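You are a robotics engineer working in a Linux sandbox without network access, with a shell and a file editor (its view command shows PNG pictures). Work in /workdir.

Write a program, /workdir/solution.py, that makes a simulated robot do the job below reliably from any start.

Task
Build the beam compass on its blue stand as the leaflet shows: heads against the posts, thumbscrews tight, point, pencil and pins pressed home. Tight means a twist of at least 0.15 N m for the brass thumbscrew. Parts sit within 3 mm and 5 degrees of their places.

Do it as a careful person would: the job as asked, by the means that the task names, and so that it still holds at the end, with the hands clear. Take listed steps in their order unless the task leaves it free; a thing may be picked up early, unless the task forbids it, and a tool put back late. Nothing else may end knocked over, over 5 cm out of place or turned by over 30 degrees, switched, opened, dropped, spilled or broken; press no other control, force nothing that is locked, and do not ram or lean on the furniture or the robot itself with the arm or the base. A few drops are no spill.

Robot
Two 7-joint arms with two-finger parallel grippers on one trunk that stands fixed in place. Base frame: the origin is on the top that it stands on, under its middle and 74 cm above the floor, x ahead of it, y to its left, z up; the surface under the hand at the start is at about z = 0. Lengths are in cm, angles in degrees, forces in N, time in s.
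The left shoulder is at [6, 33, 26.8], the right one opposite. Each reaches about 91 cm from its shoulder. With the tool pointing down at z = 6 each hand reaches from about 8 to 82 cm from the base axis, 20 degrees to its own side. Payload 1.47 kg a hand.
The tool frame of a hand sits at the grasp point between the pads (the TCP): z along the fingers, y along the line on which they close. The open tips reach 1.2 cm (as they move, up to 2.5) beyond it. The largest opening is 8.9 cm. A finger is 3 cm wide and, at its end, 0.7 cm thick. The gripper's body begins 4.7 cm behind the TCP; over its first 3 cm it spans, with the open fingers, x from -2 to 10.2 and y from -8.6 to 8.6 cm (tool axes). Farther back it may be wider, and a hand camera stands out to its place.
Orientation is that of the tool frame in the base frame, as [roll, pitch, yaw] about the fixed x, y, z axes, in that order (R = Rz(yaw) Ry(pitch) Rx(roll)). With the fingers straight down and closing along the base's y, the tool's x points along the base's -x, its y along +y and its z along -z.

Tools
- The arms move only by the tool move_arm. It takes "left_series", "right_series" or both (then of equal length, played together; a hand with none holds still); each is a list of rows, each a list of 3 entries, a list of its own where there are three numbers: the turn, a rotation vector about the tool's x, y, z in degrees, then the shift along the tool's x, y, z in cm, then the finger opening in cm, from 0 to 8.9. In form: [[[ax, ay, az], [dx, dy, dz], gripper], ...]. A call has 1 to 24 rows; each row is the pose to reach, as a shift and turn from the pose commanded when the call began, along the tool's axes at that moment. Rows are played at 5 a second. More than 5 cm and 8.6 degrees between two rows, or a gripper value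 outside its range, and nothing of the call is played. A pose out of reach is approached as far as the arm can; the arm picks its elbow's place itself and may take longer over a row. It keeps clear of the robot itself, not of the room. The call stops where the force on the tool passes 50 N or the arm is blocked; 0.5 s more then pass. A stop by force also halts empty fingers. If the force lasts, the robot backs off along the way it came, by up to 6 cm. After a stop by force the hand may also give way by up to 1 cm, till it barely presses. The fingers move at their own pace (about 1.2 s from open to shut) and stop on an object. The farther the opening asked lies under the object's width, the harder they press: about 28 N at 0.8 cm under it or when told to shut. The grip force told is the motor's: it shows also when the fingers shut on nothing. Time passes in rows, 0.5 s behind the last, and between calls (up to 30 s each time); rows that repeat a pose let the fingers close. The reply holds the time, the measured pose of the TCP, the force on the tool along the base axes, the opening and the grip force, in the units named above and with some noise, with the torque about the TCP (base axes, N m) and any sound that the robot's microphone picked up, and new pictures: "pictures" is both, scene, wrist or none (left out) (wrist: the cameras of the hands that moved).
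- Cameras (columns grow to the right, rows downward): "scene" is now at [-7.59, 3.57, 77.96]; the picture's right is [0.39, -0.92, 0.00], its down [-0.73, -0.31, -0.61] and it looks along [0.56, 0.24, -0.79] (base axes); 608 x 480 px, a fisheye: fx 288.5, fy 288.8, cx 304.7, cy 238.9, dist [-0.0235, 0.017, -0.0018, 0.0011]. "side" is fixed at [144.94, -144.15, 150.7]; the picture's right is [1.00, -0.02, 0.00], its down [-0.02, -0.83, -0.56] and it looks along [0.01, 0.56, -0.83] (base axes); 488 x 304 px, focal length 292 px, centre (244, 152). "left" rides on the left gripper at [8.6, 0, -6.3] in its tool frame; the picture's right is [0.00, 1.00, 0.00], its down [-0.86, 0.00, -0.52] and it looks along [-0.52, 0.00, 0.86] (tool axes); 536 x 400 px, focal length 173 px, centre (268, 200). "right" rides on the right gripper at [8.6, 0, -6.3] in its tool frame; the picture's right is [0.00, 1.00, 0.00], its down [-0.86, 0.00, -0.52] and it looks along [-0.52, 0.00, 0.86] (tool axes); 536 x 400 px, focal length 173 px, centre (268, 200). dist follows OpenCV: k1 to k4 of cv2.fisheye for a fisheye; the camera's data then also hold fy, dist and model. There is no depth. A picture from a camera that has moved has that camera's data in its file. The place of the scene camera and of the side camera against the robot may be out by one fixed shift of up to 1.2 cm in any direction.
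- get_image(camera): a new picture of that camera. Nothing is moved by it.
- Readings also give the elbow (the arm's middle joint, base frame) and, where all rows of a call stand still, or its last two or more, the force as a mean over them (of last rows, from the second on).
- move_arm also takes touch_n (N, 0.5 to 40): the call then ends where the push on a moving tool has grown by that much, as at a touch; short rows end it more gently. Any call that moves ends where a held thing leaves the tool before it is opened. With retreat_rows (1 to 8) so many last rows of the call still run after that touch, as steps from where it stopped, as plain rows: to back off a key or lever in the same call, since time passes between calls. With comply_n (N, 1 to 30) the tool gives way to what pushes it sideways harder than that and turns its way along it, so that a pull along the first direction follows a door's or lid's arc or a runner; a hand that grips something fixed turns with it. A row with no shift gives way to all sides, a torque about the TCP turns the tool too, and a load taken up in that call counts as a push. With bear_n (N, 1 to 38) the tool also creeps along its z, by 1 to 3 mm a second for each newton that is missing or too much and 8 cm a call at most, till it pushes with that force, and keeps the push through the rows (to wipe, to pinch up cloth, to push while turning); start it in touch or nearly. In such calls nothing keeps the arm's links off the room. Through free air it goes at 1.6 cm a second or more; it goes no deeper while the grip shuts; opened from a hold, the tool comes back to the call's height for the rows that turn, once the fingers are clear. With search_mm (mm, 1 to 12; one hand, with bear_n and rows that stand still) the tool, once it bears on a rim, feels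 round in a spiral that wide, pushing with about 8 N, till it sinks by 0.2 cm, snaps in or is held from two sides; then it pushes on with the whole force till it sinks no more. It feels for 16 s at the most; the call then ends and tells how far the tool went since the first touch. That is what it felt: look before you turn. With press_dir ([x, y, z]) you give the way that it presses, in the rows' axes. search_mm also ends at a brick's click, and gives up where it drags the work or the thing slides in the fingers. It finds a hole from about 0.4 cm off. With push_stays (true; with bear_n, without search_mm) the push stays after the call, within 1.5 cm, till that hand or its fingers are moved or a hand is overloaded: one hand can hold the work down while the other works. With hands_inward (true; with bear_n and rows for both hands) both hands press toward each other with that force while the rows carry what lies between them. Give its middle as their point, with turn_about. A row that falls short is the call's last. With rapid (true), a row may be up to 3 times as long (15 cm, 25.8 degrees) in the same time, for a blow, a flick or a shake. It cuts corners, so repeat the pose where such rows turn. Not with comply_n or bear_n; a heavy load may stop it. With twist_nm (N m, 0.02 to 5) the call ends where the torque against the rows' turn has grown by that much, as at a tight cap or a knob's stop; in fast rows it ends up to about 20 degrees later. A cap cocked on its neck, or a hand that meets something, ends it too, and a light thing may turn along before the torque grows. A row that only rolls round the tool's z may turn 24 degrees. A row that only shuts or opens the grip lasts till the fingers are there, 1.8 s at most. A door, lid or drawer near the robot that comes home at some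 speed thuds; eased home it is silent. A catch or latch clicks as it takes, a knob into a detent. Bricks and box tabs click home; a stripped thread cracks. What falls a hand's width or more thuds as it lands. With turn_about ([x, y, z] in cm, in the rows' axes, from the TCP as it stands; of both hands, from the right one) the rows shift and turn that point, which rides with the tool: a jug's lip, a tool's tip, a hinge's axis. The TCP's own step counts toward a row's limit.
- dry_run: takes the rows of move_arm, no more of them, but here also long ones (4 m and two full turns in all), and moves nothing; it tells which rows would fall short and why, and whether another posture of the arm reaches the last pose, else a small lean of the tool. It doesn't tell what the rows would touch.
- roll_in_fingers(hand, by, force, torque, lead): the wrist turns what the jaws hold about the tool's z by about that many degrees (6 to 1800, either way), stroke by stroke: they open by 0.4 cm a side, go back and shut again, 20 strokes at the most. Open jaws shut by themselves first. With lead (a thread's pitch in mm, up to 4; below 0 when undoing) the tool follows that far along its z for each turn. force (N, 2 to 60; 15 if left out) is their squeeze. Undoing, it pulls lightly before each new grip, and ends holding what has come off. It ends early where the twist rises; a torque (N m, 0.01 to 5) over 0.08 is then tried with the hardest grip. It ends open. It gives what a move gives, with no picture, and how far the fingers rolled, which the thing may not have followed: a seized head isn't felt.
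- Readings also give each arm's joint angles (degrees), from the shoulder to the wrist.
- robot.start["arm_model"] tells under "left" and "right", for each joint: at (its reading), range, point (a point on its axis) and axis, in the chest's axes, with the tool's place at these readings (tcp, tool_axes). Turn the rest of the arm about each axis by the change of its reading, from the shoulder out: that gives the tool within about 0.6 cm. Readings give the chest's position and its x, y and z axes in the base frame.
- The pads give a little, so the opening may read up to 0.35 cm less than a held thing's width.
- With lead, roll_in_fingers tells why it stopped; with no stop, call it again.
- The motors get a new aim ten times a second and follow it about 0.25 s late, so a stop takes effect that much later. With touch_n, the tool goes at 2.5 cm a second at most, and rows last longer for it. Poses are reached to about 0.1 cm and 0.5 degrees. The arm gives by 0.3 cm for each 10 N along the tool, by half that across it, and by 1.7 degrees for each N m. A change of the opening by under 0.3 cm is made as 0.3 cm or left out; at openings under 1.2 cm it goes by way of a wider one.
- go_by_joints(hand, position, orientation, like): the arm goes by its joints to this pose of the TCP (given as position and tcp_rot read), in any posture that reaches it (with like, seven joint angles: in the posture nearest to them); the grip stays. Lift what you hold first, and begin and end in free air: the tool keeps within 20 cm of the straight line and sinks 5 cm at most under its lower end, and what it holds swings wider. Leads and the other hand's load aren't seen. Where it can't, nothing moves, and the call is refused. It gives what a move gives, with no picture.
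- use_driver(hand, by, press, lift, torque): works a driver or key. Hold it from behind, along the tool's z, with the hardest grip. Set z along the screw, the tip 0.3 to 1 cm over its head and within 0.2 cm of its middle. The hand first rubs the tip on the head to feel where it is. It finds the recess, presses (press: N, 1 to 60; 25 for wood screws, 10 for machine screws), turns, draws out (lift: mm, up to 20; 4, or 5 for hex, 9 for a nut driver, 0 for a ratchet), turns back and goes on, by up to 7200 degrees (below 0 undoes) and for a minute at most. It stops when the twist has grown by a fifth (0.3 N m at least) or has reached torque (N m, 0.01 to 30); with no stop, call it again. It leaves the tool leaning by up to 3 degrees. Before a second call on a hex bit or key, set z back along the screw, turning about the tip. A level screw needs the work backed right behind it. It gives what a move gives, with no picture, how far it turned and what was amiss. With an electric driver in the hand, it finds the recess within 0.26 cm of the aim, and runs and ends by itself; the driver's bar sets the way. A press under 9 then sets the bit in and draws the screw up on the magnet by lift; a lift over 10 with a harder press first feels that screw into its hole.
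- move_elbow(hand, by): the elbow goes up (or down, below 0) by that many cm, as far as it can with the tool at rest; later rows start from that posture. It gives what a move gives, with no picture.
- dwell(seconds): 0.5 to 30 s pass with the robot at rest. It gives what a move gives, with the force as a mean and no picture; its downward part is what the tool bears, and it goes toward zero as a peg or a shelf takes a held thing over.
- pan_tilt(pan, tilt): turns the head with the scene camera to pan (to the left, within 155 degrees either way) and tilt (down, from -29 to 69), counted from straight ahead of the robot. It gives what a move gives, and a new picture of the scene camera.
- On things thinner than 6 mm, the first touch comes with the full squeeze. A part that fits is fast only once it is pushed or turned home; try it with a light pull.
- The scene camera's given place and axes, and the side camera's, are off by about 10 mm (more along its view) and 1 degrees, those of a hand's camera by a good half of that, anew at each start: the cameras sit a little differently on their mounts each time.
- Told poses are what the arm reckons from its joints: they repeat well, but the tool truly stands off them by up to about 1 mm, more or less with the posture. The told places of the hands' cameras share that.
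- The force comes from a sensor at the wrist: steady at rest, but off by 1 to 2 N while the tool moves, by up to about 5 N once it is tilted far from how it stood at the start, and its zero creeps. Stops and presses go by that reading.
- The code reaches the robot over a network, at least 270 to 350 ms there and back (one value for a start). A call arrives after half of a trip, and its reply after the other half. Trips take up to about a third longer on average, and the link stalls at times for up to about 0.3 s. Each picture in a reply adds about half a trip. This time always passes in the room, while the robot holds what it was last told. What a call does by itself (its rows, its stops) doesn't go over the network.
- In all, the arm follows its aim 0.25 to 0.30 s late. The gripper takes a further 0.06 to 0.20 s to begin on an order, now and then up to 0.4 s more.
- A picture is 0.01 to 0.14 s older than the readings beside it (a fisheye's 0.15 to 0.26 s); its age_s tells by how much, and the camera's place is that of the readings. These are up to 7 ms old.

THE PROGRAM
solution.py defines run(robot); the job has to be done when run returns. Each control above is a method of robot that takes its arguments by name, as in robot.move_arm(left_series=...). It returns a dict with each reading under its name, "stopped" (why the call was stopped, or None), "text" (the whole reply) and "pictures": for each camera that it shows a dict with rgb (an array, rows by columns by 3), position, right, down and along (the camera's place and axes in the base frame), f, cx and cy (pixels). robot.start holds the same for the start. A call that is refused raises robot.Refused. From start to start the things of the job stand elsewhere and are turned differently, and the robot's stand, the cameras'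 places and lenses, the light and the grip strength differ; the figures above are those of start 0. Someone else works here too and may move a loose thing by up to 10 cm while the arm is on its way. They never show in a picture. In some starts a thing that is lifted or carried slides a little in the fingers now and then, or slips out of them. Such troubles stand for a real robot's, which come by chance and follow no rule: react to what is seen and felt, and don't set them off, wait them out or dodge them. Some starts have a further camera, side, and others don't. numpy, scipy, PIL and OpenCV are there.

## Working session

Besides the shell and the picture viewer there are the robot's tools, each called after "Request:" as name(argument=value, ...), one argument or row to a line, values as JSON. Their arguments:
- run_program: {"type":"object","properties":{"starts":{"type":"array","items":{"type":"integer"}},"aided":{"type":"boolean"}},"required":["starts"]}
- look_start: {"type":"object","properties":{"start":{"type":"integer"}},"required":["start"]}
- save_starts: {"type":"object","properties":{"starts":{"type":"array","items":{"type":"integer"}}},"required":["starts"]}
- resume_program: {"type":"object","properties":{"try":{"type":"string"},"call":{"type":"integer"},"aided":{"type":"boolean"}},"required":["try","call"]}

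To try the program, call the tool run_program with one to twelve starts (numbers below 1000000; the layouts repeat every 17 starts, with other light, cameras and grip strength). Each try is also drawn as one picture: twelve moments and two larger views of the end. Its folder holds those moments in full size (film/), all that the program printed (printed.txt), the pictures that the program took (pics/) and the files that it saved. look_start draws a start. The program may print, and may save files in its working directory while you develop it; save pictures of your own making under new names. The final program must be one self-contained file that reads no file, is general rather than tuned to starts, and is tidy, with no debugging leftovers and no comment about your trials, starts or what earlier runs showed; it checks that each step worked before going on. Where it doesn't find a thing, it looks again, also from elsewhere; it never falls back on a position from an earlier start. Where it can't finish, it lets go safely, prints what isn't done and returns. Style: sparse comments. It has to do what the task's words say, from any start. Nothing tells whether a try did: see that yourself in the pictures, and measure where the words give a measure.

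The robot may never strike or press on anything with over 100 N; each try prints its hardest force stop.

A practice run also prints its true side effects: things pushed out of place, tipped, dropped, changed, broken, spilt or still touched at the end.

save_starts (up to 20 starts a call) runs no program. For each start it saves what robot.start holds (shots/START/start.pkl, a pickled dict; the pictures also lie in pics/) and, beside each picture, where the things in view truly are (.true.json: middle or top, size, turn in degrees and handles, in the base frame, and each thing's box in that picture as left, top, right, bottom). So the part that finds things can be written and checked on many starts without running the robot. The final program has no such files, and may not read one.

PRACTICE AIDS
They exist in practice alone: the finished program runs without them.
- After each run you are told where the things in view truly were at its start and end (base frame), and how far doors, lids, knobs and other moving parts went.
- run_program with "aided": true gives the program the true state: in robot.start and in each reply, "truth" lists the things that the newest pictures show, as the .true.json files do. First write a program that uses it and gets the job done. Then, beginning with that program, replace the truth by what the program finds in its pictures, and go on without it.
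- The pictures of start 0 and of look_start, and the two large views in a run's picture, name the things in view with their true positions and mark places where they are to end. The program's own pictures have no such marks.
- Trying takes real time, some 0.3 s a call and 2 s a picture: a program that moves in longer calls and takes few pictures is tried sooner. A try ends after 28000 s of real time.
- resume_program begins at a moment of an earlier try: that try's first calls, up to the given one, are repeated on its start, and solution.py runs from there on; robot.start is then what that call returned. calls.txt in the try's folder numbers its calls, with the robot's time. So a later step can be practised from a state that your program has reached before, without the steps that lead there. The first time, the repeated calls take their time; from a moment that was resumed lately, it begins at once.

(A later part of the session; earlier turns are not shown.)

```bash
cd /workdir && cat src/c_sight.py src/d_things.py
```

```text
# ---------------------------------------------------------------- shapes

def circle(radius, z, x=0., y=0.):
    angles = np.arange(24) * math.pi / 12
    return np.column_stack([x + radius * np.cos(angles), y + radius * np.sin(angles), np.full(24, z)])


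def rod(colour, radius, low, high, foot=None):
    return colour, circle(foot or radius, low), circle(radius, high)


def box(colour, low, high):
    corners = [(low[0], low[1]), (high[0], low[1]), (high[0], high[1]), (low[0], high[1])]
    return colour, *(np.array([(x, y, z) for x, y in corners], float) for z in (low[2], high[2]))


def facing(rim):
    return unit(np.cross(rim[1] - rim[0], rim[2] - rim[1]))


def behind(planes, eye, points, grow):
    slope = (points - eye) @ planes[:, :3].T + 1e-9
    crossing = (planes[:, 3] + grow - planes[:, :3] @ eye) / slope
    return np.where(slope < 0, crossing, 0).max(1) < np.where(slope > 0, crossing, 1).min(1).clip(None, 1)


class Shape:
    """Convex solids (colour, lower rim, upper rim) and flat marks (colour, rim), with points along their edges."""

    def __init__(self, solids, marks=(), step=.2):
        edges, self.planes = [], []
        for colour, lower, upper in solids:
            middle = (lower + upper).mean(0) / 2
            faces = np.vstack([unit(np.cross(np.roll(lower, -1, 0) - lower, upper - lower)), facing(lower), facing(upper)])
            anchors = np.vstack([lower, lower[0], upper[0]])
            faces *= np.sign(((anchors - middle) * faces).sum(1))[:, None]
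            self.planes.append(np.column_stack([faces, (faces * anchors).sum(1)]))
            for k in range(len(lower)):
                before = (k - 1) % len(lower)
                edges += [(lower[before], lower[k], faces[before], faces[-2], middle, colour),
                          (upper[before], upper[k], faces[before], faces[-1], middle, colour),
                          (lower[k], upper[k], faces[before], faces[k], middle, colour)]
        for colour, rim in marks:
            edges += [(rim[k - 1], rim[k], facing(rim), -facing(rim), rim.mean(0), colour) for k in range(len(rim))]
        counts = np.array([math.ceil(norm(edge[1] - edge[0]) / step) for edge in edges])
        start, end, self.face, self.back, self.middle, self.colour = (np.repeat(column, counts, 0) for column in zip(*edges))
        self.span = (end - start) / np.repeat(counts, counts)[:, None]
        self.points = start + self.span * np.concatenate([np.arange(count) + .5 for count in counts])[:, None]
        fold = (self.face * self.back).sum(1)
        self.sharp, self.weight = np.abs(fold) < .7, np.where(fold < -.99, 3, 1)
        self.hulls = [np.vstack(solid[1:]) for solid in solids]
        self.corners = np.vstack(self.hulls)
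        self.centre = (self.corners.min(0) + self.corners.max(0)) / 2
        self.open = ~self.inside(self.points + unit(self.face + self.back) * .03, .005)

    def blocks(self, pose):
        return [block(pose, hull.min(0), hull.max(0), len(hull) > 8) for hull in self.hulls]

    def balls(self):
        balls = []
        for hull in self.hulls:
            half = np.ptp(hull, axis=0) / 2
            axis = np.eye(3)[half.argmax()] * half
            radius = norm(half - axis)
            balls += [(*hull.mean(0) + axis * share, radius) for share in np.linspace(-.8, .8, int(half.max() / radius) + 2)]
        return np.array(balls)

    def inside(self, points, depth):
        return np.any([(points @ planes[:, :3].T < planes[:, 3] - depth).all(1) for planes in self.planes], 0)

    def outline(self, eye):
        """Indices of the points seen from the eye, and which of them border a solid or a mark."""
        face, back = (((eye - self.points) * normals).sum(1) > 0 for normals in (self.face, self.back))
        seen = np.flatnonzero(self.open & ((face != back) | (face & self.sharp)))
        for planes in self.planes:
            seen = seen[~behind(planes, eye, self.points[seen], -.02)]
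        return seen, (face != back)[seen]


def fingers(width):
    half, end = max(width, 0) / 2, tip(np.clip(width, 0, OPEN))
    rims = [box('', (-1.55, half + near, end - back), (1.55, half + far, 0))[1]
            for near, far, back in ((0, .75, 0), (0, 1.9, 3.9), (.6, 3.2, 5), (2.5, 6, 8.5))]
    return Shape([('', a * (1, side, 1), b * (1, side, 1)) for a, b in zip(rims, rims[1:]) for side in (-1, 1)], step=9)


# ---------------------------------------------------------------- pictures

def ramp(values, none, full):
    return np.clip((values - none) / (full - none), 0, 1)


def sample(image, pixels):
    pixels = pixels.astype(np.float32)
    return cv2.remap(image, pixels[..., 0], pixels[..., 1], cv2.INTER_LINEAR, borderMode=cv2.BORDER_REPLICATE)


# How well a pixel suits a material, from its redness, blueness and lightness against the board's.
COLOURS = {
    'blue': lambda r, b, l: ramp(b - r, .25, .55),
    'wood': lambda r, b, l: ramp(b - r, .45, .1),
    'paper': lambda r, b, l: ramp(b - r, 0, .2),
    'pale': lambda r, b, l: ramp(l, -1.2, .6) * ramp(b - r, .6, .35) * 2.5,
    'red': lambda r, b, l: ramp(r + b / 2, .15, .3),
    'dark': lambda r, b, l: ramp(r + .7 * b - .04 * l, .05, .13) * ramp(r + b / 2, .33, .23) * ramp(r, -.05, .05) * ramp(l, -.1, -.4),
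    'brass': lambda r, b, l: ramp(b + r, -.06, -.3),
    'black': lambda r, b, l: ramp(b - r - l / 3, 0, .6) * ramp(b - r, .55, .4) * ramp(l, -.1, -.5),
    'pencil': lambda r, b, l: ramp(r + b, .08, .3) * ramp(b, .1, .35),
    'steel': lambda r, b, l: ramp(b - r, 0, .25) * ramp(b - r, .6, .45),
    'hole': lambda r, b, l: ramp(l, .5, -3) * 4,
}


class Shot:
    """A picture of a hand's camera, with the things that may block its view."""

    def __init__(self, arm, picture, screens=()):
        self.arm, self.hand, self.f = arm, arm.pose, picture['f']
        self.middle = np.array([picture['cx'], picture['cy']]) - .5
        self.rgb = cv2.GaussianBlur(picture['rgb'].astype(np.float32), (0, 0), .6)
        self.maps, self.screens = {}, []
        for shape, pose in [(fingers(arm.width), self.hand), *screens]:
            for planes, hull in list(zip(shape.planes, shape.hulls))[shape is BOARD:]:
                pixels = self.pixels(place(pose, hull))
                self.screens.append((shape, inverse(pose), planes, pixels.min(0) - 15, pixels.max(0) + 15))
        red, green, blue = cv2.split(cv2.GaussianBlur(np.log(picture['rgb'].astype(np.float32) + 6), (0, 0), .8))
        tint = np.dstack([red - green, blue - green, green])
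        board = np.mgrid[30:59:2, -36:37:2, 1:2].reshape(3, -1).T
        board = board[self.sees(board)]
        if len(board) > 40:
            seen = sample(tint, self.pixels(board)[None])[0]
            warm = seen[seen[:, 0] - seen[:, 1] > np.percentile(seen[:, 0] - seen[:, 1], 75) - .15]
            arm.board = np.append(np.median(warm[:, :2], 0), np.percentile(warm[:, 2], 65))
        self.tint = cv2.split(tint - arm.board.astype(np.float32))

    @property
    def camera(self):
        return self.hand @ self.arm.camera

    def map(self, colour):
        if colour not in self.maps:
            self.maps[colour] = COLOURS[colour](*self.tint).astype(np.float32)
        return self.maps[colour]

    def pixels(self, points):
        local = place(inverse(self.camera), points)
        return local[..., :2] / np.maximum(local[..., 2:], .01) * self.f + self.middle

    def sees(self, points, but=None):
        pixels, eye = self.pixels(points), self.camera[:3, 3]
        seen = ((pixels > 4) & (pixels < (self.rgb.shape[1] - 5, self.middle[1] + .72 * self.f))).all(1)
        least, most = pixels[seen].min(0, initial=1e9), pixels[seen].max(0, initial=-1e9)
        for shape, back, planes, low, high in self.screens:
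            if shape is not but and low[0] < most[0] and low[1] < most[1] and high[0] > least[0] and high[1] > least[1]:
                seen[seen] = ~behind(planes, place(back, eye), place(back, points[seen]), .1)
        return seen

    def share(self, shape, pose):
        return self.sees(place(pose, shape.points[::7]), shape).mean()

    def streaks(self, shape, colour, length, breadth, z, count):
        """The clearest patches of this colour and size at height z on the table: (clearness, place, direction)."""
        cell = .25
        grid = np.stack(np.meshgrid(np.arange(10, 64, cell), np.arange(-62, 62, cell), [z], indexing='ij'), -1)[:, :, 0]
        seen = self.sees(grid[2::4, 2::4].reshape(-1, 3), shape).reshape(len(grid) // 4, -1).repeat(4, 0).repeat(4, 1)
        plan = sample(self.map(colour), np.clip(self.pixels(grid), -1, 1e3))
        disc = cv2.getStructuringElement(cv2.MORPH_ELLIPSE, (int(breadth / cell) * 2 + 1,) * 2)
        plan = ramp(cv2.morphologyEx(plan, cv2.MORPH_TOPHAT, disc), .05, .3 if colour == 'pale' else .7) * seen
        radius = int(length / cell / 2) + 10
        offsets = np.mgrid[-radius:radius + 1, -radius:radius + 1].transpose(1, 2, 0) * cell
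        best, heading = np.zeros(plan.shape), np.zeros(plan.shape)
        for yaw in np.linspace(0, 180, int(2 * length + 2), endpoint=False):
            along, across = np.abs(offsets @ turn(Z * yaw)[:2, :2]).transpose(2, 0, 1)
            body = ramp(along, length / 2 + cell, length / 2) * np.exp(-4.5 * (across / breadth) ** 2)
            beyond = np.maximum(along - length / 2, across - breadth / 2)
            rim = ((beyond > .5) & (beyond < 1.5)) * (1 + 2 * (across < breadth / 2))
            response = cv2.filter2D(plan, -1, body / body.sum() - 1.5 * rim / rim.sum())
            heading[response > best], best = yaw, np.maximum(best, response)
        peaks = (best == cv2.dilate(best, np.ones((13, 13)))) & (best > .1)
        return sorted(zip(best[peaks], grid[peaks], heading[peaks]), key=lambda streak: -streak[0])[:count]

    def edges(self, shape, pose, reach):
        """For each edge point in view: its place, the pixels it moves per cm, the offset, clearness and length of its match."""
        camera = self.camera
        seen, border = shape.outline(place(inverse(pose), camera[:3, 3]))
        free = self.sees(place(pose, shape.points[seen]), shape)
        seen, border = seen[free], border[free]
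        if not len(seen):
            return np.zeros((0, 3)), np.zeros((0, 3)), *np.zeros((3, 0))
        points = place(pose, shape.points[seen])
        pixels = self.pixels(points)
        along = self.pixels(points + shape.span[seen] @ pose[:3, :3].T * .01) - pixels
        out = unit(along[:, ::-1] * (1, -1) * 1e3)
        out *= np.sign(((pixels - self.pixels(place(pose, shape.middle[seen]))) * out).sum(1))[:, None]
        offsets = np.arange(-round(4 * reach) - 5, round(4 * reach) + 5.5) / 2
        grid = pixels[:, None] + offsets[:, None] * out[:, None]
        side = out[:, None, ::-1] * (.7, -.7)
        rgb = (sample(self.rgb, grid + side) + sample(self.rgb, grid - side)) / 2
        slope = norm(rgb[:, 4:-2] - rgb[:, 2:-4])
        contrast = slope / (norm(rgb[:, 6:] + rgb[:, :-6]) / 2 + 30)
        clear = contrast / (contrast + .04) * np.where(border, 1, .4)[:, None]
        for colour in set(shape.colour[seen][border]):
            rows = border & (shape.colour[seen] == colour)
            suits = sample(self.map(colour), grid[rows])
            clear[rows] *= .25 + .75 * ramp(suits[:, :-6] - suits[:, 6:], 0, .4)
        before, peak, after = slope[:, :-2], slope[:, 1:-1], slope[:, 2:]
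        where = offsets[4:-4] + (after - before) / np.maximum(2 * peak - before - after, 1e-3) / 4
        clear = clear[:, 1:-1] * (peak >= before) * (peak > after)
        best = np.arange(len(seen)), (clear * np.exp(-.5 * (where / reach) ** 2)).argmax(1)
        depth = (points - camera[:3, 3]) @ camera[:3, 2]
        rate = np.column_stack([out * self.f, -((pixels - self.middle) * out).sum(1)]) / depth[:, None] @ camera[:3, :3].T
        length = norm(along) * np.where(border, 100, 40) * shape.weight[seen]
        return points, rate, np.where(clear[best] > 0, where[best], 0), clear[best], length


def support(shape, pose, shots):
    """Length of the edges in view that lie on edges of the pictures, and of all in view."""
    offset, clear, length = np.hstack([shot.edges(shape, pose, 1)[2:] for shot in shots])
    return (clear * np.exp(-.5 * (offset / .8) ** 2)) @ length, length.sum()


def match(shape, pose, shots):
    matched, total = support(shape, pose, shots)
    return matched / (total + 10)


def likeliest(shape, poses, shots):
    return sorted(poses, key=lambda pose: np.dot(support(shape, pose, shots), (-1, .25)))


def fit(shape, pose, shots, doubt, reaches=(4, 3, 2, 1.5, 1, 1), axes=np.eye(4), camera=None):
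    """Moves the pose onto the pictures' edges. doubt: how far it may be off along and about the axes (cm, degrees).

    With camera (doubts of the same kind) the camera's seat on the hand is corrected as well.
    """
    frame = shift(*place(pose, shape.centre) - axes[:3, 3]) @ axes
    arm, seat, start = shots[0].arm, shots[0].arm.camera, inverse(frame) @ pose
    stiffness = np.diag(1 / np.array([*doubt, *(camera or ())], float) ** 2)
    change = np.zeros(len(stiffness))
    for reach in reaches:
        rows = []
        for shot in shots:
            points, rate, offset, clear, length = shot.edges(shape, pose, reach)
            frames = [(frame @ shift(*change[:3]), rate)] + [(shot.camera, -rate)] * bool(camera)
            rows.append(np.column_stack([part @ about[:3, :3] for about, push in frames
                                         for part in (push, np.radians(np.cross(points - about[:3, 3], push)))]
                                        + [offset, clear * length]))
        rows = np.vstack(rows)
        slopes, offset, step = rows[:, :-2], rows[:, -2], np.zeros(len(change))
        for _ in range(4):
            weighted = slopes.T * rows[:, -1] / (1 + ((offset - slopes @ step) / (.45 * reach)) ** 2) ** 2 / reach ** 2
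            step = np.linalg.solve(weighted @ slopes + stiffness, weighted @ offset - stiffness @ change)
        change += step
        pose = frame @ shift(*change[:3]) @ turn(change[3:6]) @ start
        if camera:
            arm.camera = seat @ shift(*change[6:9]) @ turn(change[9:])
    return pose


# ---------------------------------------------------------------- the things

def pair(colour, low, high):
    return [box(colour, np.multiply(low, (1, side, 1)), np.multiply(high, (1, side, 1))) for side in (-1, 1)]


def window(half, y, low, high):
    return np.array([(-half, y, low), (half, y, low), (half, y, high), (-half, y, high)])


def head_shape(colour, bore):
    return Shape([box(colour, (-1.39, -1.49, 0), (3.89, 1.49, 3.6))],
                 [('brass', circle(.56, 3.6)), ('hole', circle(.28, 3.6)), ('hole', circle(bore, 3.6, 2.8)), ('hole', circle(bore, 0, 2.8)),
                  *(('hole', window(.65, side * 1.49, .75, 2.65)) for side in (-1, 1))], .25)


# The stand's frame lies on the table under the key, with y along the beam; the board's frame is alike.
STAND = Shape([box('blue', (-4, -15, 1.3), (5, 15, 2.63)), box('wood', (-.49, -.86, 2.63), (.49, .86, 6.92)),
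               *pair('wood', (-1.49, 5.5, 2.63), (1.49, 8.95, 6.64)), *pair('wood', (.63, 5.5, 6.64), (1.49, 8.95, 8.01)),
               *pair('wood', (-1.49, 5.5, 6.64), (-.63, 8.95, 8.01)), *pair('wood', (-1.4, 8.95, 2.63), (2.1, 12.6, 5.63)),
               *pair('wood', (3.51, 8.95, 2.63), (4.38, 12.6, 5.6))], step=.4)
LEVELS = (.9, 2.65, 5.63)
HOLDERS = [(-.5, 31, 2.5), (9.5, 31, 1.9), (9.5, 23, 4.3)]
BOARD = Shape([box('pale', (-10.5, -42, 0), (21.5, 42, .9)), *pair('pale', (13.5, 9.7, .9), (16.5, 10.3, 1.8)),
               *(solid for x, y, z in HOLDERS for solid in pair('pale', (x - .88, y - .88, .9), (x + .88, y + .88, z)))], step=.8)
LEAFLET = Shape([box('paper', (-.3, -21, 0), (0, 21, 29.7))], step=1)
BEAM = Shape([box('pale', (-.6, -15.85, 0), (.6, 15.85, 1.8)),
              *(('pale', window(.6, side * 15.85, 0, 1.8), window(.34, side * 16.2, .25, 1.55)) for side in (-1, 1))],
             [mark for side in (-1, 1) for mark in (('hole', circle(.24, 1.8, 0, side * 14.8)),
                                                    ('hole', place(turn(Z * 90), window(1, side * .6, 0, .4))))], .4)
RED_HEAD, DARK_HEAD = head_shape('red', .39), head_shape('dark', .29)
SCREW = Shape([rod('brass', .27, .04, 2.05), rod('brass', .44, 2.05, 3.15), rod('brass', 1.2, 3.15, 4.17)])
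PIN = Shape([rod('black', .25, 0, .87), rod('black', .58, .87, 2), rod('black', .4, 2, 2.18, .58)])
POINT = Shape([rod('steel', .26, 0, .8, .04), rod('steel', .26, .8, 6.25), rod('steel', .58, 6.25, 7.82),
               rod('steel', .45, 7.82, 7.95, .58)])
PENCIL = Shape([rod('wood', .35, 0, 1, .04), rod('pencil', .35, 1, 6.2), rod('brass', .59, 6.2, 6.9), rod('pencil', .54, 6.9, 7.77),
                rod('pencil', .4, 7.77, 7.93, .54)])


class Part:
    """patch: colour, length, breadth and middle of what shows from above.

    scores: the least match that counts as a sighting, and that confirms a known pose.
    ups: what may point up at rest, the handiest first.
    pinches: middle, closing line and width of each way to hold it, and how far past that middle the fingertips may end.
    """

    def __init__(self, name, side, shape, patch, scores, ups, pinches, holder=None):
        self.name, self.side, self.shape, self.ups, self.pinches, self.holder = name, side, shape, ups, pinches, holder
        (self.colour, self.length, self.breadth, self.spot), (self.least, self.faint) = patch, scores
        self.sign, self.round, self.twin = 1 if side == 'left' else -1, len(shape.hulls[0]) > 8, shape in (SCREW, PIN)
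        self.pose, self.grip, self.mounted, self.tries = None, None, False, 0

    @property
    def place(self):
        return place(self.pose, self.spot)

    def resting(self, up, yaw, point, floor):
        pose = turn(Z * yaw) @ turn(unit(np.cross(up, Z) + 1e-6 * Y) * angle(up, Z))
        return shift(*point[:2] - place(pose, self.spot)[:2], floor - place(pose, self.shape.corners)[:, 2].min()) @ pose

    def refine(self, pose, shots, reaches=(3, 2, 1.5, 1, 1)):
        if self.shape is BEAM:
            return fit(BEAM, pose, shots, (1, 2, 1, 3, .1, 3), reaches, pose)
        return fit(self.shape, pose, shots, (1.5, 1.5, .3, 2, 2, 20), reaches)

    def grips(self, mounting):
        """For each way to turn the hand to the part: the width, the tool's poses in the part's frame and their costs."""
        for middle, axis, width, (most, least) in self.pinches[:1] if mounting else self.pinches:
            places = [(x, back) for x in (0, .45, -.45, .9, -.9) for back in (0, .15, .3, .5, .9, 1.3) if most - back >= least]
            for lean, y in itertools.product(range(0, 360, 15), [axis] if self.round else [axis, -axis]):
                z = place(turn(axis * lean), X if axis is Z else -Z)
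                hand = shift(*middle)
                hand[:3, :3] = np.column_stack([np.cross(y, z), y, z])
                if not mounting or (hand[2, 0] > .99 and self.round) or lean == 0:
                    costs = [3 * abs(x) + 15 * back / (most - least + .2) + 4 * (hand[1, 0] * self.sign > .5) for x, back in places]
                    yield width, np.array([hand @ shift(x, 0, most - back - tip(width)) for x, back in places]), np.array(costs)


class Rod(Part):
    """A part that goes into a hole of its base: the hole's mouth, how deep it is set, with what push, and how deep it ends."""

    def belongs(self, base, mouth, entry, push, home):
        self.base, self.mouth, self.entry, self.push, self.home = base, shift(*mouth), entry, push, home
        return self

    @property
    def hole(self):
        return self.base.pose @ self.mouth


def lying(slope):
    return X * math.cos(math.radians(slope)) + Z * math.sin(math.radians(slope))


def make_parts():
    beam = Part('the beam', 'left', BEAM, ('pale', 32, 1.2, (0, 0, .9)), (.38, .25), [Z, X, -X, -Z],
                [((0, 0, .9), X, 1.2, (.6, .2)), ((0, 0, .9), Z, 1.8, (.3, .2))])
    heads, screws, tips, pins = [], [], [], []
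    for side, sign, colour, shape, name, insert, shade, scores in (
            ('right', -1, 'dark', DARK_HEAD, 'point', POINT, 'steel', (.42, .11)),
            ('left', 1, 'red', RED_HEAD, 'pencil', PENCIL, 'pencil', (.3, .2))):
        heads.append(Part(f'the {colour} head', side, shape, (colour, 5, 3.5, (1.25, 0, 1.8)), (.5, .35), [Z, Y, -Y, X, -X, -Z],
                          [((1.25, .4 * sign, 1.8), X, 5.3, (1.35, 0)), ((1.25, 0, 1.8), Y, 3, (1.2, -.2))]))
        screws.append(Rod(f'the {side} thumbscrew', side, SCREW, ('brass', 2.5, 2.4, (0, 0, 3.5)), (.38, .24), [lying(16), -Z],
                          [((0, 0, 3.65), Y, 2.4, (.95, .4)), ((0, 0, 3.65), Z, 1, (-.55, -.75))], HOLDERS[0])
                      .belongs(heads[-1], (0, 0, 3.6), .6, 5, 1))
        tips.append(Rod(f'the {name}', side, insert, (shade, 7, .85, (0, 0, 4.5)), scores, [lying(5)],
                        [((0, 0, 7.1), Y, 1.2, (.6, .2))], HOLDERS[2]).belongs(heads[-1], (2.8, 0, 3.6), 6.05, 2, 6.2))
        pins.append(Rod(f'the {side} pin', side, PIN, ('black', 1.8, 1.2, (0, 0, 1.3)), (.47, .2), [X, -Z],
                        [((0, 0, 1.5), Y, 1.2, (.44, .2)), ((0, 0, 1.2), Z, 2.2, (.44, .2))], HOLDERS[1])
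                    .belongs(beam, (0, 14.8 * sign, 1.8), .5, 14, .87))
    return [beam, *heads, *screws, *tips, *pins]


class World:
    """What is known of the table, the board, the stand, the leaflet and the parts."""

    def __init__(self):
        self.board = self.stand = self.leaflet = None
        self.parts = make_parts()

    def things(self, but=()):
        things = [(BOARD, self.board), (STAND, self.stand), (LEAFLET, self.leaflet)]
        things += [(part.shape, part.pose) for part in self.parts if part.grip is None and part not in but]
        return [(shape, pose) for shape, pose in things if pose is not None]

    def blocks(self, but=(), floors=True):
        base = np.eye(4)
        wall = 63 if self.board is None else self.board[1, 3] + 68.5
        blocks = [block(base, (-50, -99, -9), (64, 99, 0)), block(base, (-50, wall, 0), (99, 199, 99)),
                  block(base, (-50, -99, 0), (-21, 99, 99)), block(base, (-6, -5, 0), (4, 5, 99))]
        if self.leaflet is None:
            blocks += [block(shift(27, 0, .9) @ turn(Y * -30), (-.5, -27, 0), (0, 27, 30)), block(base, (25, -50, 0), (61, 50, 9))]
        blocks += [part for shape, pose in self.things(but) for part in shape.blocks(pose)]
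        return [(pose, half) for pose, half in blocks if floors or pose[2, 3] > .8]

    def move_stand(self, pose):
        for part in self.parts:
            if part.mounted:
                part.pose = pose @ inverse(self.stand) @ part.pose
        self.stand = pose

    def floor(self, points):
        top = 0.
        for shape, pose, level in ((BOARD, self.board, .9), (STAND, self.stand, 2.65)):
            local, hull = place(inverse(pose), points)[..., :2], shape.hulls[0][:, :2]
            top = np.where(((local > hull.min(0)) & (local < hull.max(0))).all(-1), level, top)
        return top

    def holder(self, part):
        x, y, _ = part.holder
        return self.board @ shift(x, y if part.side == 'left' else -y, .9)

    def score(self, part, pose, shots):
        """How well the pictures show the part lying loose at this pose."""
        if part.holder and norm(pose[:3, 3] - self.holder(part)[:3, 3]) < .8 and pose[2, 2] > .99:
            return match(part.shape, pose, shots) * (2 if part.shape is POINT else 1)
        points = place(pose, part.shape.points[::3])
        sunk = np.any([shape.inside(place(inverse(at), points), .2) for shape, at in self.things([part]) if shape is not part.shape], 0)
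        share = max(shot.share(part.shape, pose) for shot in shots)
        height = points[:, 2].min() - self.floor(points).min()
        return match(part.shape, pose, shots) * ramp(share, -.2, .7) * ramp(sunk.mean(), .2, 0) * ramp(height, -.9, -.4)

    def grounded(self, part, pose):
        """The pose set down on the floor under it, if it nearly is."""
        points = place(pose, part.shape.points)
        height = (points[:, 2] - self.floor(points)).min()
        return shift(z=-height) @ pose if abs(height) < .4 else pose

    def guesses(self, part, shots, levels):
        """Groups of poses that the part may have, a group for each place where it seems to be."""
        groups, places = [[self.holder(part)]] if part.holder else [], []
        long, rise = part.shape is BEAM, min(1.8, part.breadth * .6) if part.shape is not BEAM else 1.8
        for shot, level in itertools.product(shots, levels):
            eye = shot.camera[:3, 3]
            for _, point, yaw in shot.streaks(part.shape, part.colour, part.length, part.breadth, level + rise,
                                              6 if part.colour in ('black', 'steel') else 2):
                if all(norm(point - known) > 1.2 for known in places):
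                    places.append(point)
                    floors = level + np.array([0, .45, .9]) if long else [self.floor(point) if level < 1 else level]
                    yaws = [yaw + 90] if long else [yaw, yaw + 180] if part.length > 6 else range(0, 360, 45)
                    groups.append([part.resting(up, yaw, point + (eye - point) * (floor - level) / (eye - point)[2], floor)
                                   for floor in floors for up in part.ups
                                   for yaw in ([0] if part.round and abs(up[2]) > .9 else yaws)])
        return groups

    def sightings(self, part, shots, levels=(.9,), known=()):
        """Poses at which the pictures show the part, with their scores, best first."""
        found = []
        for group in self.guesses(part, shots, levels) + [[pose] for pose in known]:
            point = place(group[0], part.spot)
            if part.twin and (point[1] - self.board[1, 3]) * part.sign < -8:
                continue
            views = sorted(shots, key=lambda shot: norm(shot.camera[:3, 3] - point) / (.1 + shot.share(part.shape, group[0])))[:2]
            rough = likeliest(part.shape, [part.refine(pose, views, (8, 5, 3, 2)) for pose in group], views)
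            pose = likeliest(part.shape, [part.refine(pose, views) for pose in rough[:4]], views)[0]
            askew = fit(part.shape, pose, views, (1, 1, 1, 12, 12, 12), (6, 5, 4, 3, 2, 1.5, 1, 1))
            level, leaning = self.score(part, pose, views), .9 * self.score(part, askew, views)
            found.append((leaning, askew) if leaning > 1.12 * level else (level, pose))
        return sorted(found, key=lambda sighting: -sighting[0])
```

```bash
cd /workdir && cat dev/hook.py dev/build.py dev/tt.sh dev/tr.sh dev/t_err.py dev/lab.py dev/t_mv.py; ls; ls tries 2>/dev/null | tail -5
```

```text
# ======== dev instrumentation
import pickle as _pickle, time as _time, sys as _sys, traceback as _tb
np.set_printoptions(suppress=True, precision=2, linewidth=220)
_LOG=[]; _T0=_time.time(); _W={}
import builtins as _b
def _p(*a):
    with open('trace.txt','a') as f: _b.print(*a,file=f)
def print(*a):
    _b.print(*a); _p('!!',*a)
def _v6(T):
    w,d=step_to(np.eye(4),T); return np.r_[d,w]
def _state(w):
    return dict(stand=w.stand,board=w.board,leaflet=w.leaflet,parts=[(p.pose,p.grip,p.mounted) for p in w.parts])
def _who():
    return '>'.join(f.name for f in _tb.extract_stack()[:-1] if f.name not in ('run','attempt','<module>','inner','<genexpr>') and not f.name.startswith('_') and 'solution' in f.filename)
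_shot=Hand.shot
def _shot2(self):
    r={}
    class R:
        def get_image(_,camera): r.update(real.get_image(camera=camera)); return r
    real=self.robot; self.robot=R()
    try: s=_shot(self)
    finally: self.robot=real
    s.n=len(_LOG); s.truth=r.get('truth'); r['time']=self.reply['time']
    pic=dict(r['pictures'][self.side]); pic['rgb']=cv2.imencode('.png',pic['rgb'])[1].tobytes()
    e=dict(tag=_who(),side=self.side,pose=self.pose.copy(),width=self.width,pic=pic,truth=r.get('truth'),camera=self.camera.copy(),world=_state(self.world),time=r['time'],joints=self.joints)
    _LOG.append(1)
    with open('shots.pkl','ab') as f: _pickle.dump(e,f)
    _p('   shot',s.n,self.side[0],'t=%.0f'%r['time'],e['tag']); _W['last']=s
    return s
Hand.shot=_shot2
_NAMES={id(BEAM):'beam',id(RED_HEAD):'red',id(DARK_HEAD):'dark',id(SCREW):'thumbscrew',id(PIN):'stop pin',id(POINT):'steel',id(PENCIL):'pencil',id(STAND):'compass stand'}
def _err(shape,pose,shots):
    c=place(pose,shape.centre if shape is not STAND else (.5,0,4.6)); ts=[t for s in shots for t in (s.truth or []) if _NAMES.get(id(shape),'?') in t['name']]
    if not ts: return ''
    t=min(ts[::-1],key=lambda t:norm(c-t['centre'])); return 'err %s tilt %s'%(c-t['centre'],t['tilt'])
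def _say(tag,shape,pose,shots):
    _p('     ',tag,_NAMES.get(id(shape)),_v6(pose),'m=%.2f'%match(shape,pose,shots),[s.n for s in shots],_err(shape,pose,shots))
_fit=fit
def fit(shape,pose,shots,doubt,*a,**k):
    r=_fit(shape,pose,shots,doubt,*a,**k); who=_sys._getframe(1).f_code.co_name
    if who in ('confirm','check_grip','locate','get_bearings','inspect') and shape not in (LEAFLET,):
        _say(who+' d=%s'%(place(r,shape.centre)-place(pose,shape.centre)),shape,r,shots)
        if k.get('camera'): _p('      camera',_v6(inverse(CAMERA)@shots[0].arm.camera))
    return r
_sight=World.sightings
def _sight2(self,part,shots,*a,**k):
    f=_sight(self,part,shots,*a,**k)
    if f: _say('sight '+' '.join('%.2f'%v for v,_ in f[:4]),part.shape,f[0][1],shots)
    else: _p('      sight nothing',part.name)
    return f
World.sightings=_sight2
_plan=Hand.plan
def _plan2(self,part,*a):
    t=_time.time(); c,r=_plan(self,part,*a)
    if _sys._getframe(1).f_code.co_name!='<listcomp>' and (a[0] is part.pose):
        _p('   plan',_sys._getframe(1).f_code.co_name,part.name,'%.1fs cost %.0f'%(_time.time()-t,c),None if r is None else ('pick',_v6(r[0]@r[2])[:3],np.array(euler(r[0]@r[2])),'put z',(r[3]@r[2])[:3,2],'x',(r[3]@r[2])[:3,0],'grip',r[2][:3,3]))
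    return c,r
Hand.plan=_plan2
_play=Arm.play
def _note(self,kind,q0,want):
    with open('moves.pkl','ab') as f: _pickle.dump((self.side,kind,_who(),self.reply['time'],q0,want,self.joints),f)
    r=clearance(self.chain.body(self.joints),self.world.blocks())
    if r<1.5 and self.world.leaflet is not None: _p('      CLOSE %.1f'%r,self.side[0],self.joints,_who()[-50:])
def _play2(self,poses,**o):
    q0=self.joints
    st=_play(self,poses,**o); _note(self,'play',q0,poses)
    if o or st:
        _p('     ',self.side[0],_sys._getframe(2).f_code.co_name,{k:v for k,v in o.items() if k!='press_dir'},'off',self.pose[:3,3]-poses[-1][:3,3],'at',self.pose[:3,3],'F',self.force,'w',self.width,*(('M',self.reply[self.side+'_moment'],'spin %.0f'%step_to(self.pose,poses[-1])[0][2]) if 'twist_nm' in o else ()),(st or '')[:0 if st and 'as much as' in st and 'twist_nm' not in o else 130],'TOUCH' if st and 'as much as' in st else '',self.reply.get('heard') or '')
    return st
Arm.play=_play2
_swing=Arm.swing
def _swing2(self,posture,pose=None):
    q0=self.joints
    try: return _swing(self,posture,pose)
    finally: _note(self,'swing',q0,posture)
Arm.swing=_swing2
_shove=Hand.shove
def _shove2(self,part): _p('   SHOVE',part.name); return _shove(self,part)
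Hand.shove=_shove2
_read=Arm.read
def _read2(self,reply):
    r=_read(self,reply)
    if 'fingers rolled' in reply: _p('      roll',reply['fingers rolled'],reply['strokes'],reply['stopped'],self.pose[:3,3],np.array(euler(self.pose)))
    if reply.get('heard'): _p('      HEARD',reply['heard'])
    return r
Arm.read=_read2
_init=Job.__init__
def _init2(self,robot):
    class R:
        def __getattr__(_,k): return getattr(robot,k)
        def go_by_joints(_,**k):
            try: return robot.go_by_joints(**k)
            except robot.Refused as e: _p('      REFUSED',k['hand'],self.hands[k['hand']].joints,np.array(k['like']),str(e)[:150]); raise
    _init(self,R())
Job.__init__=_init2
_touch=Arm.touch
def _touch2(self,*a,**k):
    r=_touch(self,*a,**k); _p('      felt %.2f'%r,_sys._getframe(1).f_code.co_name); return r
Arm.touch=_touch2
_locate=Job.locate
def _locate2(self,shots,part=None):
    r=_locate(self,shots,part); T={t['name']:t['centre'] for s in shots for t in (s.truth or [])}
    if part and part is not self.beam:
        t=[v for k,v in T.items() if _NAMES[id(part.shape)] in k]
        _p('      gap %.2f'%self.gap(part),'true %.2f'%(abs(t[0][1]-T['compass stand'][1])-POST) if t and 'compass stand' in T else '')
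    return r
Job.locate=_locate2
_attempt=Job.attempt
def _attempt2(self,step,hand,part):
    _p('== step',step.__name__,part.name if part else hand.side,'t=%.0f'%hand.reply['time'],'cpu %.0f real %.0f'%(_time.process_time(),_time.time()-_T0))
    return _attempt(self,step,hand,part)
Job.attempt=_attempt2
import sys,glob
s=''.join(open(f).read() for f in sorted(glob.glob('/workdir/src/*.py')))
for extra in sys.argv[1:]: s+=open(f'/workdir/dev/{extra}.py').read()
open('/workdir/solution.py','w').write(s.rstrip()+'\n'); compile(s,'solution.py','exec'); print(len(s.splitlines()),'lines')
#!/bin/bash
# tt.sh run_start 'step regex' [cols]
awk "/^== step/{p=0} /^== step $2/{p=1} p" runs/$1/trace.txt | sed -e "s/'touch_n'/t/; s/'comply_n'/c/; s/'bear_n'/b/; s/array//g; s/  */ /g" | grep -v "^ shot\|grasp {\|confirm\|touch {\|holding\|compass stand" | cut -c1-${3:-150}
#!/bin/bash
# tr.sh run_start from to
awk "/^== step $2/{p=1;print;next} /^== step/{p=0} p" runs/$1/trace.txt | sed -e "s/'touch_n'/t/; s/'comply_n'/c/; s/'bear_n'/b/; s/array//g; s/  */ /g" | cut -c1-${3:-190}
import sys,re,glob,collections,numpy as np
D=collections.defaultdict(list)
for run in sys.argv[1:]:
  for f in glob.glob(f'runs/{run}_*/trace.txt'):
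    tag=step=''
    for l in open(f):
        if l.startswith('== step'): step=l.split()[2]+(' pin' if 'pin' in l else '')
        m=re.match(r'\s+shot \d+ (.) t=\d+ (\S+)',l)
        if m: tag=m[2].replace('>glance','').replace('>_shot2','')
        m=re.match(r'\s+(\w+) d=\[.*?\] ([a-z ]+) \[.*err \[(.*?)\]',l)
        if m and m[1]=='locate': D[step,tag,m[2]].append([float(x) for x in m[3].split()])
        m=re.match(r'\s+gap (\S+) true (\S+)',l)
        if m: D[step,tag,'GAP'].append([float(m[1])-float(m[2])]*3)
np.set_printoptions(precision=2,suppress=True)
for k in sorted(D):
    a=np.array(D[k]); print(k,len(a),'rms',np.sqrt((a**2).mean(0)),'max',np.abs(a).max(0))
import pickle,sys,glob,time,types
for f in sorted(glob.glob('/workdir/src/*.py')): exec(compile(open(f).read(),f,'exec'))
np.set_printoptions(suppress=True, precision=2, linewidth=200)
class FArm:
    def __init__(s,side): s.side=side; s.camera=CAMERA; s.board=np.array([.15,-.27,5.]); s.sign=1 if side=='left' else -1
def load(run,start=None):
    d=glob.glob(f'/workdir/runs/{run:03d}_'+('*' if start is None else f'start{start}'))[0]; return pickle.load(open(d+'/log.pkl','rb'))
def mkshot(arms,e,screens=()):
    a=arms[e['side']]; a.pose=e['pose']; a.width=e['width']; return Shot(a,e['pic'],screens)
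def draw(shot,items,scale=3,crop=None,size=None,gain=1.,text=''):
    im=(255*(shot.rgb[...,::-1]/255.)**(1/gain)).astype('u1')
    if size:
        c=shot.pixels(place(items[0][1],items[0][0].centre)) if crop is None else np.array(crop); x0=int(np.clip(c[0]-size[0]/2,0,536-size[0])); y0=int(np.clip(c[1]-size[1]/2,0,400-size[1])); im=im[y0:y0+size[1],x0:x0+size[0]]
    else: x0=y0=0
    im=cv2.resize(im,None,fx=scale,fy=scale,interpolation=cv2.INTER_CUBIC)
    for shape,pose in items:
        P,rate,off,clear,ln=shot.edges(shape,pose,1)
        for uv,o,c in zip(shot.pixels(P),off,clear):
            q=((uv-(x0,y0)+.5)*scale-.5).round().astype(int); g=c*np.exp(-.5*(o/.8)**2)
            if 0<=q[0]<im.shape[1] and 0<=q[1]<im.shape[0]: im[q[1]:q[1]+(1 if scale<3 else 2),q[0]:q[0]+(1 if scale<3 else 2)]=(0,255,0) if g>.35 else (0,255,255) if g>.12 else (255,0,255)
    if text: cv2.putText(im,text,(3,14),0,.45,(255,255,255),1)
    return im
def tile(ims,cols,out='/workdir/d/o.png'):
    h=max(i.shape[0] for i in ims); w=max(i.shape[1] for i in ims); rows=(len(ims)+cols-1)//cols
    o=np.zeros((h*rows,w*cols,3),np.uint8)
    for k,i in enumerate(ims): o[k//cols*h:k//cols*h+i.shape[0],k%cols*w:k%cols*w+i.shape[1]]=i
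    cv2.imwrite(out,o)
def v6(T):
    w,d=step_to(np.eye(4),T); return np.r_[d,w]

def shots_of(run,start):
    d=glob.glob(f'/workdir/runs/{run:03d}_*start{start}')[0]; out=[]
    with open(d+'/shots.pkl','rb') as f:
        while True:
            try: out.append(pickle.load(f))
            except EOFError: return out
def world_of(e):
    w=World(); s=e['world']; w.stand,w.board,w.leaflet=s['stand'],s['board'],s['leaflet']
    for p,(a,b,c) in zip(w.parts,s['parts']): p.pose,p.grip,p.mounted=a,b,c
    return w
_ARMS={}
def reshot(e,w=None):
    w=w or world_of(e); a=_ARMS.setdefault(e['side'],FArm(e['side'])); a.pose,a.width,a.camera=e['pose'],e['width'],e['camera']
    pic=dict(e['pic']); pic['rgb']=cv2.imdecode(np.frombuffer(pic['rgb'],np.uint8),1)
    held=[(p.shape,e['pose']@inverse(p.grip)) for p in w.parts if p.grip is not None and p.side==e['side']]
    s=Shot(a,pic,w.things()+held); s.truth=e['truth']; return s
exec(open('/workdir/dev/fake.py').read())
def setup(n,e):
    f=Fake(n); job=Job(f); w=world_of(e); job.world=w; job.beam=w.parts[0]
    for h in job.hands.values():
        h.world=w; q=h.chain.postures(h.home,h.joints); f.q[h.side]=q[np.abs(q-(80,-30,-55,125,-30,70,50)).sum(1).argmin()]
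    f.q[e['side']]=e['joints'].copy(); r=f.out()
    for h in job.hands.values(): h.read(r)
    return f,job,job.hands[e['side']]
def path_stats(h,q0,q1):
    tr=q0+np.linspace(0,1,41)[:,None]*(q1-q0); P=h.chain.pose(tr)[:,:3,3]; d=P[-1]-P[0]; t=np.clip((P-P[0])@d/(d@d+1e-9),0,1)
    dev=norm(P-P[0]-t[:,None]*d).max(); sink=min(P[0,2],P[-1,2])-P[:,2].min(); B=h.chain.body(tr); bl=h.obstacles()
    room=np.array([clearance(B[:,[k]],bl).min() for k in range(B.shape[1])])
    return 'dev %.1f sink %.1f hand %.1f room'%(dev,sink,clearance(carry(h.chain.pose(tr),hand_balls(h.opening)),bl).min())+str(room.round(1))
import sys; sys.path.insert(0,'dev')
from lab import *
def moves(run,start):
    d=glob.glob(f'/workdir/runs/{run:03d}_*start{start}')[0]; out=[]
    with open(d+'/moves.pkl','rb') as f:
        while True:
            try: out.append(pickle.load(f))
            except EOFError: return out
if __name__=='__main__':
  run=int(sys.argv[1])
  for n in map(int,sys.argv[2:]):
    M=moves(run,n); f=Fake(n%17); print('--',n,len(M),'swings',sum(m[1]=='swing' for m in M))
    for side,kind,who,t,q0,want,q1 in M:
        ch=f.ch[side]
        if kind=='swing':
            if np.abs(q1-want).max()>6: print('swing',side[0],'%.0f'%t,who[-60:],q0.round(),want.round(),(q1-want).round())
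        else:
            q=q0[None]
            for P in want[:-1]+[ch.pose(q1)]: q,_=ch.solve(P,q,3)
            if np.abs(q1-q[0]).max()>6: print('play',side[0],'%.0f'%t,who[-50:],len(want),q0.round(),q1.round(),(q1-q[0]).round())
d
d2
d3
d4
dev
pics
runs
shots
solution.py
src
start0
tab.py
v
```

```bash
cd /workdir && grep -n "no free way\|another posture\|!!" runs/049_start9/trace.txt; grep -n -B14 "no free way" runs/049_start9/trace.txt | cut -c1-200; cat dev/fake.py
```

```text
256:!! the dark head: the dark head does not reach its post
279:!! the red head: the left arm does not reach there
300:!! the red head: the left arm finds no free way
379:!! the right pin: the right arm has taken another posture
286-      sight 0.46 0.10 0.09 0.09 pencil [48.56 27.99  0.74 -0.4   0.7  -1.61] m=0.46 [84, 85] err [ 0.01  0.02 -0.19] tilt 1
287-      sight 0.67 0.25 0.23 0.23 stop pin [  46.41   39.61    1.38 -115.84  -21.67 -115.62] m=0.67 [84, 85] err [ 0.03  0.11 -0.12] tilt 90
288-   shot 86 l t=925 upset>find>close_ups>look
289-   shot 87 l t=929 upset>find>close_ups>look
290-      sight 0.71 0.71 red [45.03 23.4   0.97 -0.04  0.12 89.46] m=0.71 [86, 87] err [ 0.04 -0.05  0.07] tilt 0
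291-   plan _upset the red head 12.1s cost 7 ('pick', array([45.04, 24.66,  4.02]), array([-179.95,    0.1 ,   89.46]), 'put z', array([-0., -0., -1.]), 'x', array([ 0.01,  1.  , -0.  ]), 'grip', arra
292-   shot 88 l t=944 upset>pick>grasp
293-      confirm d=[-0.01  0.    0.01] red [45.02 23.4   0.92 -0.03  0.19 89.48] m=0.82 [88] err [ 0.04 -0.04  0.01] tilt 0
294-      l grasp {'touch_n': 5} off [-0.01  0.04 -0.01] at [45.03 24.7   5.02] F [ 0.4  0.3 -0.1] w 4.2   
295-      l grasp {'touch_n': 5} off [ 0.11 -0.06  0.12] at [45.15 24.6   4.15] F [-0.1  0.3  3.7] w 4.2   
296-   shot 89 l t=950 upset>pick>grasp
297-      confirm d=[0.02 0.02 0.04] red [45.05 23.42  0.96 -0.31 -0.09 89.56] m=0.79 [88, 89] err [ 0.05 -0.02  0.06] tilt 0
298-   drop 5.055777088084062
299-== step slide_head the red head t=969 cpu 132 real 1512
300:!! the red head: the left arm finds no free way
class Fake:
    class Refused(Exception): pass
    def __init__(s,n):
        s.start=pickle.load(open(f'shots/{n}/start.pkl','rb')); s.st=dict(s.start); s.t=0
        s.ch={k:Chain(s.start['arm_model'][k],np.array(s.start['chest position'])) for k in ('left','right')}
        s.q={k:np.array(s.start[k+'_joint angles'],float) for k in s.ch}
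        s.out()
    def out(s):
        for k in s.ch:
            T=s.ch[k].pose(s.q[k]); s.st.update({k+'_position':T[:3,3].tolist(),k+'_tcp_rot':euler(T),k+'_joint angles':s.q[k].tolist()})
        s.st['stopped']=None; s.st['text']=''; return dict(s.st)
    def move_arm(s,**kw):
        for k in s.ch:
            if k+'_series' in kw:
                T0=s.ch[k].pose(s.q[k])
                for w,d,g in kw[k+'_series']: s.q[k]=s.ch[k].solve(T0@shift(*d)@turn(w),s.q[k][None],6)[0][0]
                s.st[k+'_width']=g
        return s.out()
    def go_by_joints(s,hand,position,orientation,like):
        getattr(s,'loud',0) and print('   jump',hand,s.q[hand].round(),np.round(like)); s.q[hand]=np.array(like); return s.out()
    def get_image(s,camera): return s.out()
```

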